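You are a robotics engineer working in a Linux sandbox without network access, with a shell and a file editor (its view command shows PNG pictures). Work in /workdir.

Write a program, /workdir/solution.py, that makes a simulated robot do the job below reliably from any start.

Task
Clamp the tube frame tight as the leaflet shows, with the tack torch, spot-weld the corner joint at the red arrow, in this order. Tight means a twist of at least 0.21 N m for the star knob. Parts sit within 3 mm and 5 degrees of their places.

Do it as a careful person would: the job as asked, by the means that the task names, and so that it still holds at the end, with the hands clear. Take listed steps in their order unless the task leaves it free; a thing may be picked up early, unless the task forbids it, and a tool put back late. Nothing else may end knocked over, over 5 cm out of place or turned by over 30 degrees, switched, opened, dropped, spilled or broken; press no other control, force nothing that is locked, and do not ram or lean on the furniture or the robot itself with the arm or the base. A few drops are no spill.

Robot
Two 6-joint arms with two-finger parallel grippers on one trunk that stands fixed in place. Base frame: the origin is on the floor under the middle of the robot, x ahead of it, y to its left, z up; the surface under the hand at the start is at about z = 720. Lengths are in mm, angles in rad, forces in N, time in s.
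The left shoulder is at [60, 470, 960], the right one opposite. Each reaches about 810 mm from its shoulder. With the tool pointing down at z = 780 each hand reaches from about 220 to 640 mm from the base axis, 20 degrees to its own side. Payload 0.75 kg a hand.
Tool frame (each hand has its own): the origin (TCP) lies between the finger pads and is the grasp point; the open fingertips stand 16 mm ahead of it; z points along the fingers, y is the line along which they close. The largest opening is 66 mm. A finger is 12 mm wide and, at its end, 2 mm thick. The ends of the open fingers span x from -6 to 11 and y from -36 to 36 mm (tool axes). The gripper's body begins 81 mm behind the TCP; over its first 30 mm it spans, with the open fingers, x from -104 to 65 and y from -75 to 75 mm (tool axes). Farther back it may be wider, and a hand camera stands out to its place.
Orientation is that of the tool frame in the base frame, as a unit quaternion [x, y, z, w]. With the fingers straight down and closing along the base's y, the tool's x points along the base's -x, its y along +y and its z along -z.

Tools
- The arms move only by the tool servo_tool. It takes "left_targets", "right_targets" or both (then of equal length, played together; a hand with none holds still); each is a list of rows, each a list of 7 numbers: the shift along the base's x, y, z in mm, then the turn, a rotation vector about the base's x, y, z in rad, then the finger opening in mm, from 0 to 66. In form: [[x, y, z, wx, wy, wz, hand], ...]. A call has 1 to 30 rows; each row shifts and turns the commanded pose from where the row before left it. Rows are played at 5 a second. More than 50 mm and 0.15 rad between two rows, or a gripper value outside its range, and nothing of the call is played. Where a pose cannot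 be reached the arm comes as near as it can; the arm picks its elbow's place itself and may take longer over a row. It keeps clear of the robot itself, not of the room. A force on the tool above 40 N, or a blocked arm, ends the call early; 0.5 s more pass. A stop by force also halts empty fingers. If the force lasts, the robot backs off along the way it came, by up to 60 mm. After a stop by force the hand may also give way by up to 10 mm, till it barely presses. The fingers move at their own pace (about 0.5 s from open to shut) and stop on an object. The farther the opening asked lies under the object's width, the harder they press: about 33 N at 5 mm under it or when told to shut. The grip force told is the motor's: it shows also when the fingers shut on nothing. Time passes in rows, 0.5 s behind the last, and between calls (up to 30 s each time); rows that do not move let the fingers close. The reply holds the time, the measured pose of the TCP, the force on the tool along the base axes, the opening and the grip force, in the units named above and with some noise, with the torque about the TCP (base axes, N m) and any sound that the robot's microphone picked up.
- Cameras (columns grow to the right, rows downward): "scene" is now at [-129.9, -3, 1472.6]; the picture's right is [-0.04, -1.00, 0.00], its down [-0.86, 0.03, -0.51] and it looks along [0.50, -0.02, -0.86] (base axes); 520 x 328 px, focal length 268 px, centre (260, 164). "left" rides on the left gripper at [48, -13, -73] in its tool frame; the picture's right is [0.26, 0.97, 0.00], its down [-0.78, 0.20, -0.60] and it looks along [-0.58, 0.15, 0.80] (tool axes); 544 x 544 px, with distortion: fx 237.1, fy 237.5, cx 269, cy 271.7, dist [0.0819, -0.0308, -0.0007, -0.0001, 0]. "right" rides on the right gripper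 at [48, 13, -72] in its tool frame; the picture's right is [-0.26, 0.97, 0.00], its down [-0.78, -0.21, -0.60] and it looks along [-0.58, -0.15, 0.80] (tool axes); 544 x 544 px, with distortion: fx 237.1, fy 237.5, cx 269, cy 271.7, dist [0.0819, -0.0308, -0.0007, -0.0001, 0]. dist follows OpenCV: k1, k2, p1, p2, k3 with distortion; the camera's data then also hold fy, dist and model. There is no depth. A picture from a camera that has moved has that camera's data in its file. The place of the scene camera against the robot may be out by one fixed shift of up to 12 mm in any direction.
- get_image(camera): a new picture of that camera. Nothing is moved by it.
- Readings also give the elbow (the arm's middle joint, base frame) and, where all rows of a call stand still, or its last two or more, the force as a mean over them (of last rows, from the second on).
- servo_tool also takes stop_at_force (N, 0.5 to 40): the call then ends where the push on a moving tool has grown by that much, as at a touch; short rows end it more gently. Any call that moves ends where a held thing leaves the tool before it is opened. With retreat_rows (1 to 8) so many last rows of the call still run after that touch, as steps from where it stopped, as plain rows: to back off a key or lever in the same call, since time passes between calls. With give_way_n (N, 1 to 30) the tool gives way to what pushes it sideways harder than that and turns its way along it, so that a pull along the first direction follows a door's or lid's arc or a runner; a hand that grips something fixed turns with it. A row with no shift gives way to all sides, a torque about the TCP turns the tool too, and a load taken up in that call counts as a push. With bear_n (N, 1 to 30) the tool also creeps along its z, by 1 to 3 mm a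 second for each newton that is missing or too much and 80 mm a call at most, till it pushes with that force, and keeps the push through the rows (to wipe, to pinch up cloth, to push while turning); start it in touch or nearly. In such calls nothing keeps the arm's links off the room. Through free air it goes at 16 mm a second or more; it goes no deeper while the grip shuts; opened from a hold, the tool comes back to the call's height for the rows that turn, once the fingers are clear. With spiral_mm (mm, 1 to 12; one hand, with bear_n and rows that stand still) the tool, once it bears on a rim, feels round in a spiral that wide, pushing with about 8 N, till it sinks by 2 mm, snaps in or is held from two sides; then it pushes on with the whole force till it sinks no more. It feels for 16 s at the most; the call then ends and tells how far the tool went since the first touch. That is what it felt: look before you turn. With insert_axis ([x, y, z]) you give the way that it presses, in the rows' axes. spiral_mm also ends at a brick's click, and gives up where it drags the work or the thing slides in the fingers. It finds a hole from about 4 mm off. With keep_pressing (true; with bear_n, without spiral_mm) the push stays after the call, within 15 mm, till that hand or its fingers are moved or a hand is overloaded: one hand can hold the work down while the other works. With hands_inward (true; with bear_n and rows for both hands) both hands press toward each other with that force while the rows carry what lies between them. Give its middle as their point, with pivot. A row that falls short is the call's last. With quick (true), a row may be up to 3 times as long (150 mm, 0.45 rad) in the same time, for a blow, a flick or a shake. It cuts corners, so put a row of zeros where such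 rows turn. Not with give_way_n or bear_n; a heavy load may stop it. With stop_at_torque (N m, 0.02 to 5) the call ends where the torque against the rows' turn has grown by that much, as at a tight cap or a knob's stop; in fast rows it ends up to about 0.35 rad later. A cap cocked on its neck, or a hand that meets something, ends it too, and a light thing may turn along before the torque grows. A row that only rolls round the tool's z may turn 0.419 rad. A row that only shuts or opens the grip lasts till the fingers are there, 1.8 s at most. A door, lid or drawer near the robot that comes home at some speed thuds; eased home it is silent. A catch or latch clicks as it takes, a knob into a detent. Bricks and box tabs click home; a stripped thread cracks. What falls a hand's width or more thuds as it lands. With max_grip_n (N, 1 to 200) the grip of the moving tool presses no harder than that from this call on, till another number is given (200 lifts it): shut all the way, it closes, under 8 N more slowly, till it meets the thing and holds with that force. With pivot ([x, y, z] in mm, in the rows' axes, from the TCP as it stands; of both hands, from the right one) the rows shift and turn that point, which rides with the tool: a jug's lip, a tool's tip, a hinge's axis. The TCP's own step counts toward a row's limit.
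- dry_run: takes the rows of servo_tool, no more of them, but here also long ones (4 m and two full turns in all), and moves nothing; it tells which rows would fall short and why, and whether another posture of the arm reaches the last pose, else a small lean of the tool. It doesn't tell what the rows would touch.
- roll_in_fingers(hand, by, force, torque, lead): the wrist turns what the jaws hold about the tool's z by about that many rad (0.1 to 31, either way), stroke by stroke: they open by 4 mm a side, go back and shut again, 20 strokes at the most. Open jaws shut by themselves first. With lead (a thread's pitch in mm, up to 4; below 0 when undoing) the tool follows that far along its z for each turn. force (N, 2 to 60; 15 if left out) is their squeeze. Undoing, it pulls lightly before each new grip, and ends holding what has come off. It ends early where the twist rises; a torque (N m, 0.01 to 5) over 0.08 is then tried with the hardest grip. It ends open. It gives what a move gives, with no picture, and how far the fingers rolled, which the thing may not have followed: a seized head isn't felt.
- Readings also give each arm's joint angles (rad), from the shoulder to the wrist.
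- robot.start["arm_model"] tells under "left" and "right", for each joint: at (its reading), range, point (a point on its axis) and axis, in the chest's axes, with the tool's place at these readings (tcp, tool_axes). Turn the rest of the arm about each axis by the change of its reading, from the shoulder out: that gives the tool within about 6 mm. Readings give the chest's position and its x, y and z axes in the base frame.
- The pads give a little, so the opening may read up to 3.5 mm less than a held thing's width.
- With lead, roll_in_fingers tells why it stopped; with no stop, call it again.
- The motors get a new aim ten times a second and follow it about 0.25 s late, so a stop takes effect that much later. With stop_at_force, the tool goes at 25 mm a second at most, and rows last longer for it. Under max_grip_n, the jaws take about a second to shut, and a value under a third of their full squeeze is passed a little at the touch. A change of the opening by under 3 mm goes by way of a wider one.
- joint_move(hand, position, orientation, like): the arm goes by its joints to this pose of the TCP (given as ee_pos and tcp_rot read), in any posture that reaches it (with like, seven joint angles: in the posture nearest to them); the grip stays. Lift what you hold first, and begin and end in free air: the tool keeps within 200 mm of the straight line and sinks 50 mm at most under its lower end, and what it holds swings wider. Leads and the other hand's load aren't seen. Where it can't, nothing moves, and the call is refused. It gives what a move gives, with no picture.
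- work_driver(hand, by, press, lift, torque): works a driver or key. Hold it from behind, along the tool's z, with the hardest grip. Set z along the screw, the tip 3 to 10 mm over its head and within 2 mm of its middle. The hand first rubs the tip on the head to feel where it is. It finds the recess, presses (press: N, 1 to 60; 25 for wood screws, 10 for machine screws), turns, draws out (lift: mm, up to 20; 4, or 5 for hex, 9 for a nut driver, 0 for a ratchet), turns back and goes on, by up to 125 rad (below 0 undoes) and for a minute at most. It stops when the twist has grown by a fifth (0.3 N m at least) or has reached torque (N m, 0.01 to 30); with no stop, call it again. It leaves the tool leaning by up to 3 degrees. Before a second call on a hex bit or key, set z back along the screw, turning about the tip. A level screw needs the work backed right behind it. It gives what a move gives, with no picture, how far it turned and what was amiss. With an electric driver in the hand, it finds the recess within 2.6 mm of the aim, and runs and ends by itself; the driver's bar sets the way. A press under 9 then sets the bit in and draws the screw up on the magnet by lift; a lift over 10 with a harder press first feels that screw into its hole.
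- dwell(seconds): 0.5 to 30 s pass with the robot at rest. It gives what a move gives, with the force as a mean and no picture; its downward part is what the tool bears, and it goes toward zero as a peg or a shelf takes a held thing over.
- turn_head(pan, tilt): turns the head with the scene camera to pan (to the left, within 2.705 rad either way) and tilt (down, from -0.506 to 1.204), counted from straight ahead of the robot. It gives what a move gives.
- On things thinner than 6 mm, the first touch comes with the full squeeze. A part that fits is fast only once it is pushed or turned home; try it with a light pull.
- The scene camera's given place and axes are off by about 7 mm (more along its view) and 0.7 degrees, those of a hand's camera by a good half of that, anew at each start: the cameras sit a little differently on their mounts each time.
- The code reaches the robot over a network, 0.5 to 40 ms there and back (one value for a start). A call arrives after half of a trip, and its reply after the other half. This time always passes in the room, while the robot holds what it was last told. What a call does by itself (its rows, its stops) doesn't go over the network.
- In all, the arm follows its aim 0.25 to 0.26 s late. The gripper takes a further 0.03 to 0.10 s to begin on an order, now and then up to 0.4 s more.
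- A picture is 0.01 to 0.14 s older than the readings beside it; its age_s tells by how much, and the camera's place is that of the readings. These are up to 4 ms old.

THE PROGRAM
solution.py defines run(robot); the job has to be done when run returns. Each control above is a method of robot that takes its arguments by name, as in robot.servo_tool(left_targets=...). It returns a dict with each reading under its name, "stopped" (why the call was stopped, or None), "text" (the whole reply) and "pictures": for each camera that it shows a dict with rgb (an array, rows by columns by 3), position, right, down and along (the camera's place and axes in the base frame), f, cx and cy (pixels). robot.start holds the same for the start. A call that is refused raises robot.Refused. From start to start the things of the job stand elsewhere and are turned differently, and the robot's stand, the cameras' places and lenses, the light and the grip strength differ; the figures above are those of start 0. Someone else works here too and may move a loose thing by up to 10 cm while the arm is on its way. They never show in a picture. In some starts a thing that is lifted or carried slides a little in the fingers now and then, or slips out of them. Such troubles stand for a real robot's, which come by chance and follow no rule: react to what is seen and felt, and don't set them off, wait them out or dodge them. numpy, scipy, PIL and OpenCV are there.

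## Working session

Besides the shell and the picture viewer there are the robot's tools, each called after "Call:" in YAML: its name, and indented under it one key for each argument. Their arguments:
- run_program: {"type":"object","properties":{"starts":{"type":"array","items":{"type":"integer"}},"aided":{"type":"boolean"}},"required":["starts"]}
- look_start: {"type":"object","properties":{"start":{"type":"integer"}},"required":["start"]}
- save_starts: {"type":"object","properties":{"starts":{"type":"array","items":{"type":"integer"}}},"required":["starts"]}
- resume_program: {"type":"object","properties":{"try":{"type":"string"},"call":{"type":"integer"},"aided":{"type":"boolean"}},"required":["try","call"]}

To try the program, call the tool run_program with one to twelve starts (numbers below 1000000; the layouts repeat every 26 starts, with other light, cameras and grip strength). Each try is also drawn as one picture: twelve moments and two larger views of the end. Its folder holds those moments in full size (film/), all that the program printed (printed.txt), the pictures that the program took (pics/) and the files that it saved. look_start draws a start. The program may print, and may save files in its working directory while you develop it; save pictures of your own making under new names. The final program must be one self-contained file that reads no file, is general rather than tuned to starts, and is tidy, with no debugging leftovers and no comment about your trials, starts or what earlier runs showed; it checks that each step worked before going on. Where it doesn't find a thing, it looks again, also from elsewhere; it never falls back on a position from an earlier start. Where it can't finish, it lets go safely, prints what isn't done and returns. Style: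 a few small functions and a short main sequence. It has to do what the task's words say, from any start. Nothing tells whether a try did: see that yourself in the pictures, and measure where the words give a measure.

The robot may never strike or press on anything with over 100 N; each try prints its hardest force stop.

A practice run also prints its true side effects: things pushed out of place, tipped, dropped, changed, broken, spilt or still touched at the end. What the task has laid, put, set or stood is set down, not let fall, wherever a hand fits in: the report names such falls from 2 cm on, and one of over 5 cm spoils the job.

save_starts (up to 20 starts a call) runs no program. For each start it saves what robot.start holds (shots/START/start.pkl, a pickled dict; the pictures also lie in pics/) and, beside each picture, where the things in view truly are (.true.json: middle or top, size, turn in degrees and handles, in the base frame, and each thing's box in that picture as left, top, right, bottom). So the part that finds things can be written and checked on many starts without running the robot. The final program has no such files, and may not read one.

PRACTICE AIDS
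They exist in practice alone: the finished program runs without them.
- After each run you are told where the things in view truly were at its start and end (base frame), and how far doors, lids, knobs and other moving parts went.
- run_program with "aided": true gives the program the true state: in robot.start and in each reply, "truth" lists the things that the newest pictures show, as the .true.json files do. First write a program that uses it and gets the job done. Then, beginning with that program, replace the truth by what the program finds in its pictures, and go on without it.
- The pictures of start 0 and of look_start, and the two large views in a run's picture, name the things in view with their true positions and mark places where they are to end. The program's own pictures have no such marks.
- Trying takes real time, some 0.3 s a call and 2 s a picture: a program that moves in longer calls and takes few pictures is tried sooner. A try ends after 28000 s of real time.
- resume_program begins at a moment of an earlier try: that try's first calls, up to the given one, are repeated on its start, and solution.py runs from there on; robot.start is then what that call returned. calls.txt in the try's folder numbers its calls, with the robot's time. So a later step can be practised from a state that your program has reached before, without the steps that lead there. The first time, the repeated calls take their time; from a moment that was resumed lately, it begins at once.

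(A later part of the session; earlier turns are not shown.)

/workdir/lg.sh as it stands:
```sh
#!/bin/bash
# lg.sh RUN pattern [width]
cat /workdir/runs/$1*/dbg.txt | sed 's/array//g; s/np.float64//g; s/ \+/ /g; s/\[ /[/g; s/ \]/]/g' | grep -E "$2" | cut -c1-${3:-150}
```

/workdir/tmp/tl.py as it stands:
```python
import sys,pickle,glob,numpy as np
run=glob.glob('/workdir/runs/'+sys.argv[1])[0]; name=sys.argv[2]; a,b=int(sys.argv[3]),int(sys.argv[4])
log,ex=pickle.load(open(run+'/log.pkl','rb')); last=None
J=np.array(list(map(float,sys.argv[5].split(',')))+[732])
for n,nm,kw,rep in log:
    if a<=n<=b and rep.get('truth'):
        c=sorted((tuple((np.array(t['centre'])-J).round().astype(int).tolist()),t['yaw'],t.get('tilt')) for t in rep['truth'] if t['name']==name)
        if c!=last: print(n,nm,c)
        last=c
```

```bash
cd /workdir; for r in 195 197; do ./lg.sh 062_start$r "" 190 | awk '/LEG star/{f=1} f' | grep -v steer | head -34; echo; done
```

```text
[498 775s] LEG star knob [0. 100.] from [-153. -289. -2.] right s 0.0 lean -10.0 cost [8.48 0.23 0.51] [-58. -50. 30.]
[501 786s] refind star knob [0.84 0.81 0.81 -0.06 -0.06] (24, 24, 0, 0) [-0.35 0.29 0. 0. -0. -0.] T-err [-0.35 0.29 0.] yaw -77.0 tilt 0/0.0
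[501 786s] take ((0.2), ([0., 0., 28.]), None)
[503 788s] refind star knob [0.84 0.81 0.81 -0.06 -0.06] (24, 24, 0, 0) [0.2 0.18 -0. -0. 0. 0.] T-err [-0.16 0.47 -0.] yaw -77.0 tilt 0/0.0
[506 791s] gripped 31.5 [-2.71 0.36 -1.3] 21.1
[508 793s] watch 0 1 0.84 (24, 24, 0, 0) [-1.42 0.44 -0.05 -0. -0.08 -0.] T-err [-0.02 0.55 0.59] yaw -32.2 tilt 1/0.2
[510 800s] watch 0 1 0.84 (24, 24, 0, 0) [0.06 -0. 0.04 0. 0.08 -0.] T-err [0.16 -0.21 0.17] yaw -32.5 tilt 1/0.6
[512 801s] watch 0 1 0.84 (24, 24, 0, 0) [0.05 -0. 0.02 0. 0.13 -0.] T-err [-0.03 0.08 0.31] yaw -31.9 tilt 1/0.2
[513 802s] down [1.7 -1.02 0.05 1.7 -0.86 -0.12]
[516 806s] LEG star knob [0. 100.] from [-58. -50. 30.] left s 0.0 lean -10.0 cost [0.7 0.51 0.1] True
[523 827s] refind star knob [0.83 0.81 0.8 0.23 0.27] (48, 16, 0, 0) [2.46 -1.31 -4.13 0. -2.87 -0.05] T-err [-1.46 -0.69 -4.13] yaw -32.0 tilt 0/2.9
[523 827s] take ((0.7), ([0., 0., 28.]), None)
[525 829s] refind star knob [0.84 0.81 0.81 -0.06 0.4] (24, 11, 0, 0) [0.35 -0.67 -0. -0. 0. 0.] T-err [-1.81 -0.02 -4.11] yaw -32.0 tilt 0/2.9
[530 834s] gripped 31.3 [-0.77 -1.16 2.01] 21.2
[532 836s] watch 0 1 0.84 (24, 24, 0, 0) [1.19 1. 0.05 -0. 0.1 0.] T-err [-2.05 -0.99 -4.63] yaw -33.2 tilt 1/2.8
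[536 846s] watch 0 1 0.84 (24, 24, 0, 0) [0.02 -0. -0.06 0. 0.2 -0.] T-err [1.43 0.97 -5.04] yaw -33.3 tilt 4/0.6
[539 850s] set on [0.15 1.04 -1.6] T-err [1.84 0.63 -4.6] yaw -33.0 tilt 3/0.2
[541 854s] pulled [-0.74 -1.19 9.38] T-err [0.47 -0.95 -5.08] yaw -33.0 tilt 3/0.2
[544 858s] watch 0 1 0.84 (24, 24, 0, 0) [0.05 -0. -0.05 0. 0.22 -0.] T-err [2.26 1.03 -4.52] yaw -33.3 tilt 3/0.2
[547 862s] set on [-0.36 -0.32 -1.3] T-err [1.52 1.03 -5.3] yaw -32.8 tilt 3/0.2
[549 866s] pulled [-0.15 -0.71 11.48] T-err [0.54 -0.88 -4.75] yaw -33.0 tilt 3/0.1
[552 870s] watch 0 1 0.84 (24, 24, 0, 0) [0.07 -0. -0.03 -0. 0.19 -0.] T-err [2.02 0.3 -4.89] yaw -32.9 tilt 3/0.5
[553 871s] set on [1.24 0.48 -1.42] T-err [1.22 0.46 -5.42] yaw -32.7 tilt 3/0.4
[555 875s] pulled [0.57 -1.28 11.87] T-err [1.2 -1.12 -4.91] yaw -33.1 tilt 1/0.7
[558 879s] watch 0 1 0.84 (24, 24, 0, 0) [-0.09 -0. -0.12 0. 0.03 -0.] T-err [2.07 0.75 -4.85] yaw -33.1 tilt 2/0.2
[559 881s] set on [-0.88 0.15 -1.05] T-err [1.49 0.73 -5.05] yaw -32.9 tilt 2/0.3
[561 885s] pulled [1.68 -2.27 12.47] T-err [0.92 -1.08 -5.23] yaw -33.0 tilt 1/0.9
[564 889s] watch 0 1 0.84 (24, 24, 0, 0) [-0.04 -0. -0.13 0. 0.05 -0.] T-err [1.53 0.42 -4.38] yaw -33.2 tilt 2/0.6
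[566 892s] set on [-2.3 -1.59 -1.14] T-err [1.25 0.5 -5.14] yaw -33.0 tilt 2/0.7
[568 896s] pulled [0.94 -0.76 12.95] T-err [1.05 -0.8 -4.97] yaw -32.6 tilt 2/0.7
[571 900s] watch 0 1 0.84 (24, 24, 0, 0) [0. -0. -0.21 0. 0.11 -0.] T-err [1.3 0.53 -4.27] yaw -33.0 tilt 2/0.1
[574 904s] set on [-1.23 1.3 -1.07] T-err [1.05 0.79 -5.07] yaw -33.0 tilt 2/0.4
[576 908s] pulled [1.25 -1.88 12.37] T-err [0.64 -0.84 -4.43] yaw -32.7 tilt 2/0.6
[579 912s] watch 0 1 0.84 (24, 24, 0, 0) [0.03 -0. -0.18 0. 0.07 -0.] T-err [1.41 0.36 -4.38] yaw -33.2 tilt 2/0.1

[568 948s] LEG star knob [0. 100.] from [-16. -232. -2.] right s 0.0 lean -20.0 cost [11.5 0.23 0.45] [-58. 50. 30.]
[570 959s] refind star knob [0.84 0.81 0.81 -0.06 -0.06] (24, 24, 0, 0) [-0.41 0.1 0. -0. 0. -0.] T-err [-0.41 0.1 0.] yaw -2.0 tilt 0/0.0
[570 959s] take ((0.2), ([0., 0., 28.]), None)
[572 962s] refind star knob [0.84 0.81 0.81 -0.06 -0.06] (24, 24, 0, 0) [0.04 0. -0. 0. 0. 0.] T-err [-0.37 0.11 -0.] yaw -2.0 tilt 0/0.0
[581 970s] gripped 31.4 [0.43 0.41 2.14] 33.2
[583 972s] watch 0 1 0.84 (24, 24, 0, 0) [-0.74 0.46 -0.02 -0. -0.04 -0.] T-err [0.05 -0.06 0.31] yaw 27.9 tilt 0/0.1
[586 980s] watch 0 1 0.84 (24, 24, 0, 0) [0.05 -0. -0.03 0. 0.03 -0.] T-err [0.1 -0.79 -0.34] yaw 27.4 tilt 1/0.6
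[588 982s] watch 0 1 0.84 (24, 24, 0, 0) [0.04 0. -0.06 -0. 0.05 0.] T-err [0.08 -0.68 -0.49] yaw 27.1 tilt 0/0.2
[590 985s] down [-0.36 1.3 -0.46 -0.36 1.34 -0.48]
[593 989s] LEG star knob [0. 100.] from [-58. 50. 30.] left s 0.0 lean 24.0 cost [3.42 0.38 0.12] True
[599 1006s] refind star knob [0.84 0.81 0.81 0.78 0.23] (48, 14, 0, 0) [-2.49 0.24 -0.42 -0. 5.98 0.03] T-err [1.49 -0.24 -0.42] yaw 27.0 tilt 0/6.0
[599 1006s] take ((0.4), ([0., 0., 28.]), None)
[601 1008s] refind star knob [0.84 0.81 0.81 -0.06 -0.06] (24, 24, 0, 0) [0.14 -0.13 -0. -0. -0. 0.] T-err [1.35 -0.11 -0.43] yaw 27.0 tilt 0/6.0
[605 1012s] gripped 31.4 [2.01 1.04 1.51] 33.6
[607 1014s] watch 0 1 0.84 (24, 24, 0, 0) [0.42 0.08 0.05 0. -0.01 -0.] T-err [0.79 0.59 -1.37] yaw 26.9 tilt 0/5.9
[610 1018s] watch 0 1 0.84 (24, 24, 0, 0) [0.04 -0. -0.03 0. -0.14 0.] T-err [0.97 0.11 -1.32] yaw 26.8 tilt 6/0.1
[611 1019s] set on [0.12 0.44 2.24] T-err [1.4 0.22 -1.76] yaw 27.3 tilt 6/0.2
[613 1023s] pulled [-0.33 -1.23 10.67] T-err [0.36 -1.06 -1.45] yaw 25.2 tilt 5/0.7
[616 1027s] watch 0 1 0.84 (24, 24, 0, 0) [-0.57 0. -0.36 -0. -0.39 -0.] T-err [1.43 0.55 -1.4] yaw 24.9 tilt 6/0.1
[618 1030s] set on [0.69 -0.24 2.07] T-err [1.31 0.34 -1.93] yaw 25.1 tilt 6/0.1
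[620 1034s] pulled [0.46 -0.18 10.74] T-err [0.9 -0.48 -1.9] yaw 25.3 tilt 4/1.0
[623 1038s] watch 0 1 0.84 (24, 24, 0, 0) [-0.67 0. -0.53 0. -0.52 0.] T-err [1.84 0.84 -1.99] yaw 25.1 tilt 5/0.4
[624 1040s] set on [-0.66 -0.47 1.79] T-err [1.2 0.14 -2.21] yaw 25.0 tilt 6/0.1
[626 1044s] pulled [-0.4 -1.73 12.37] T-err [0.16 -1.04 -1.38] yaw 24.8 tilt 5/0.7
[629 1048s] watch 0 1 0.84 (24, 24, 0, 0) [-0.88 0. -0.58 -0. -0.65 -0.] T-err [1.4 0.15 -2.43] yaw 25.0 tilt 6/0.2
[631 1051s] set on [-0.83 0.21 1.77] T-err [1.56 -0.27 -2.23] yaw 24.8 tilt 6/0.0
[633 1055s] pulled [0.33 -1.48 11.18] T-err [0.85 -0.82 -2.04] yaw 24.9 tilt 5/1.1
[636 1059s] watch 0 1 0.84 (24, 24, 0, 0) [-0.99 0. -0.7 -0. -0.64 -0.] T-err [1.05 -0.02 -1.5] yaw 24.9 tilt 6/0.5
[639 1063s] set on [1.02 -1.62 1.85] T-err [1.58 0.13 -2.15] yaw 24.7 tilt 6/0.5
[641 1068s] pulled [0.23 -0.77 11.47] T-err [0.5 -1.24 -2.15] yaw 24.6 tilt 4/1.2
[644 1072s] watch 0 1 0.84 (24, 24, 0, 0) [-1.18 0. -0.82 -0. -0.87 -0.] T-err [1.68 -0.06 -2.18] yaw 23.8 tilt 5/0.2
[646 1075s] set on [1.73 1.02 0.91] T-err [1.94 0.5 -2.09] yaw 24.9 tilt 5/0.4
[648 1079s] pulled [0.04 -0.03 11.38] T-err [0.57 -1.19 -2.32] yaw 24.7 tilt 5/1.0
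[651 1083s] watch 0 1 0.84 (24, 24, 0, 0) [-1.37 0. -0.87 -0. -0.89 -0.] T-err [1.78 0.33 -1.59] yaw 24.1 tilt 6/0.4
```

```bash
cd /workdir; ./lg.sh 062_start187 "" 190 | grep -A24 "LEG short tube \[35. 100" | grep -v steer | tail -22; python3 tmp/tl.py 062_start187 'short tube' 330 925 465,-10 | grep -o "^[0-9]* \|((3[3-6], \(9\|10\)[0-9], [0-9]*), [-0-9.]*, [0-9]*)" | paste -sd' ' | sed 's/ \([0-9]* \) /\n\1/g' | awk '{k=$0; sub(/^[0-9]+ /,"",k); if(k!=p)print; p=k}' | head -20; echo; ./lg.sh 062_start215 "" 190 | grep -B12 -A12 "short tube slipped" | cut -c1-170
```

```text
[274 462s] watch 0 1 1.0 (29, 29, 8, 8) [-0.15 0. -0.36 0. -0.64 -0.] T-err [-1.36 0.39 1.23] yaw 0.8 tilt 5/0.1
[275 464s] down [-2. -2.74 2.68 -2. -2.6 1.76]
[278 467s] LEG short tube [35. 100.] from [-28. 0. 18.] left s 12.0 lean -20.0 cost [3.38 0.36 2.07] True
[285 487s] refind short tube [0.89 0.92 0.91 0.88 -0.06] (150, 119, 16, 0) [-3.56 -3.5 -1.59 0. 0.85 -0.25] T-err [-0.44 0.5 -1.79] yaw -0.3 tilt 0/0.9
[285 487s] take ((0.4), ([0., 0., 28.]), None)
[287 490s] refind short tube [1. 0.97 0.97 0.64 -0.06] (54, 46, 8, 0) [0.08 0.23 -0. 0. -0. 0.07] T-err [-0.51 0.27 -1.79] yaw -0.2 tilt 0/0.9
[293 496s] gripped 18.8 [-3.71 -2.19 5.34] 30.4
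[295 497s] watch 0 1 1.0 (32, 32, 8, 8) [-0.2 0.56 0.01 0. 0.21 -0.84] T-err [0.32 -0.62 -1.65] yaw 0.7 tilt 1/1.1
[299 512s] watch 0 1 1.0 (31, 31, 8, 8) [0.4 -0. -0.12 0. 0.02 -0.] T-err [-0.74 0.28 -2.61] yaw 0.3 tilt 1/1.1
[301 513s] watch 0 1 1.0 (31, 31, 8, 8) [0.38 -0. -0.08 0. 0.01 -0.] T-err [-0.55 0.14 -2.29] yaw -0.3 tilt 8/7.3
[305 524s] wiggle [-1.18 -4.36 5.43 -1.18 -4.62 5.22]
[306 525s] wiggle [-1.08 -3.46 5.44 -1.08 -3.52 4.89]
[307 526s] wiggle [-1.09 0.59 4.55 -1.09 0.52 4.05]
[308 527s] wiggle [-1.47 0.39 4.28 -1.47 -0.08 4.23]
[309 528s] cut short left stopped in row 2 (left hand): the force on the tool passed its limit at 40 N (the readings are from after the stop); the commanded pose is now the measured one t: 5
[310 529s] press [-1.25 0.55 4.44 -1.26 -0.07 4.87]
[311 530s] press [-1.3 -0.11 4.83 -1.3 -0.58 5.23]
[312 531s] press [-0.48 -1.13 4.48 -0.49 -1.88 5.32]
[313 531s] watch 0 1 0.84 (32, 32, 0, 0) [-0. -0. -0.27 0. 0.16 0.] T-err [-0.36 -0.46 -3.03] yaw 0.3 tilt 1/0.7
[313 531s] in? [-0.41 -1.04 4.8 -0.42 -2. 5.15]
[318 537s] watch 0 1 1.0 (31, 31, 8, 8) [0.42 -0. -0.23 0. -0.24 0.] T-err [-0.29 -0.08 -2.96] yaw -0.2 tilt 1/0.6
[320 539s] watch 0 1 1.0 (31, 31, 8, 8) [0.35 -0. -0.19 0. -0.33 0.] T-err [-0.78 0.12 -2.02] yaw -0.2 tilt 7/7.3
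330  ((35, 99, 17), -90.0, 1)
331 332 
333 334 
336 ((34, 107, 44), -90.0, 7)
338 ((35, 106, 46), -90.0, 7)
339 341  ((35, 100, 17), -90.0, 1)
343 ((35, 99, 17), -90.0, 1)
346 ((36, 99, 18), -90.0, 1)
348 349 
351 353  ((34, 108, 41), -90.0, 7)
355 ((35, 106, 46), -90.0, 7)
356 357 
358 ((35, 100, 17), -90.0, 1)
359 ((35, 99, 17), -90.0, 1)
362 363 
365 366 
367 ((34, 99, 13), -90.0, 59)
390 ((34, 100, 13), -90.0, 60)

[428 780s] press [0.34 -0. -0.77 0.34 -0.16 -0.94]
[429 780s] watch 0 1 0.84 (33, 32, 0, 0) [0.02 0. 0.36 -0. 1.57 -0.01] T-err [-0.01 -0.77 -1.59] yaw 0.9 tilt 1/0.9
[429 780s] in? [0.08 0.14 0.01 0.07 -0.05 -1.19]
[436 789s] check 0.84 (162, 145, 0, 0) [-0.01 0.34 -0.25 -0.01 0.22 -0.36] T-err [-0.28 -1. -0.31] yaw -0.1 tilt 0/0.1
[436 789s] CHECKPOINT 436 t 789.1
[436 789s] LEG short tube [35. -100.] from [171. -221. -2.] right s 12.0 lean -28.0 cost [6.81 3.39 1.41] True
[439 801s] refind short tube [0.79 0.97 0.67 -0.06 -0.06] (81, 74, 16, 0) [1.16 1.96 -0. -0. -0. 0.09] T-err [-1.24 -0.37 -0.] yaw 0.2 tilt 0/0.0
[439 801s] take ((3.1), ([0., 0., 28.]), None)
[441 803s] refind short tube [0.7 0.67 0.67 -0.06 -0.06] (81, 69, 16, 0) [1.31 -0.48 0. 0. -0. 0.04] T-err [-2.18 0.66 -0.] yaw 0.3 tilt 0/0.0
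[444 807s] gripped 19.2 [1.26 -1.15 0.34] 31.6
[446 808s] watch 0 1 0.61 (33, 32, 16, 7) [1.03 0.72 -0.03 0. -0.17 -0.28] T-err [-1.76 1.43 1.03] yaw 0.4 tilt 4/9.0
[447 814s] cut short right stopped in row 25 (right hand): the held thing left the tool; the commanded pose is now the measured one t: 814.1
[447 814s] AGAIN the short tube slipped out
[455 827s] found 2 short tube [251.99 -179.26 -1.38] 2.45 False False T-err [-1.01 -1.26 0.62] yaw 0.2 tilt 0/0.2
[455 827s] survey [('tac', 64, -421, 90, 0), ('cla', 71, 511, -7, 23), ('sho', -86, -265, -2, 171), ('sho', -24, -330, -2, 152), ('sho', 125, -323, -2, 151), ('sta', -131
[455 827s] LEG short tube [35. -100.] from [-86. -265. -2.] right s 12.0 lean -20.0 cost [3.31 0.28 2.07] True
[457 833s] refind short tube [0.88 0.67 0.97 -0.06 0.94] (81, 81, 16, 14) [1.12 -1.32 -0. 0. -0. -0.43] T-err [0.82 0.13 -0.] yaw -0.2 tilt 0/0.0
[457 833s] take ((0.2), ([0., 0., 28.]), None)
[459 835s] refind short tube [0.7 0.67 0.67 -0.06 -0.06] (54, 46, 16, 0) [-0.57 -0.32 -0. -0. 0. -0.04] T-err [1.44 0.36 -0.] yaw -0.3 tilt 0/0.0
[462 839s] gripped 19.0 [-0.98 0.54 -1.82] 32.4
[464 840s] watch 0 1 0.7 (35, 35, 16, 8) [-0.97 0.17 0.01 0. 0.05 0.52] T-err [1.27 -0.5 0.23] yaw 0.1 tilt 1/0.4
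[466 845s] watch 0 1 0.97 (36, 35, 8, 8) [-1.51 -0. -0.36 0. 0.14 -0.] T-err [-0.56 0.69 -0.18] yaw 0.2 tilt 1/0.5
[468 847s] watch 0 1 0.84 (35, 34, 0, 0) [0. -0. -0.18 0. -0.44 0.] T-err [-0.46 -0.72 -0.24] yaw -0.0 tilt 7/6.4
[468 847s] steer [1.56 -1.52 -2.57 1.55 -1.52 -1.4]
[469 849s] steer [2.81 -2.23 -1.1 2.81 -1.56 -0.83]
```

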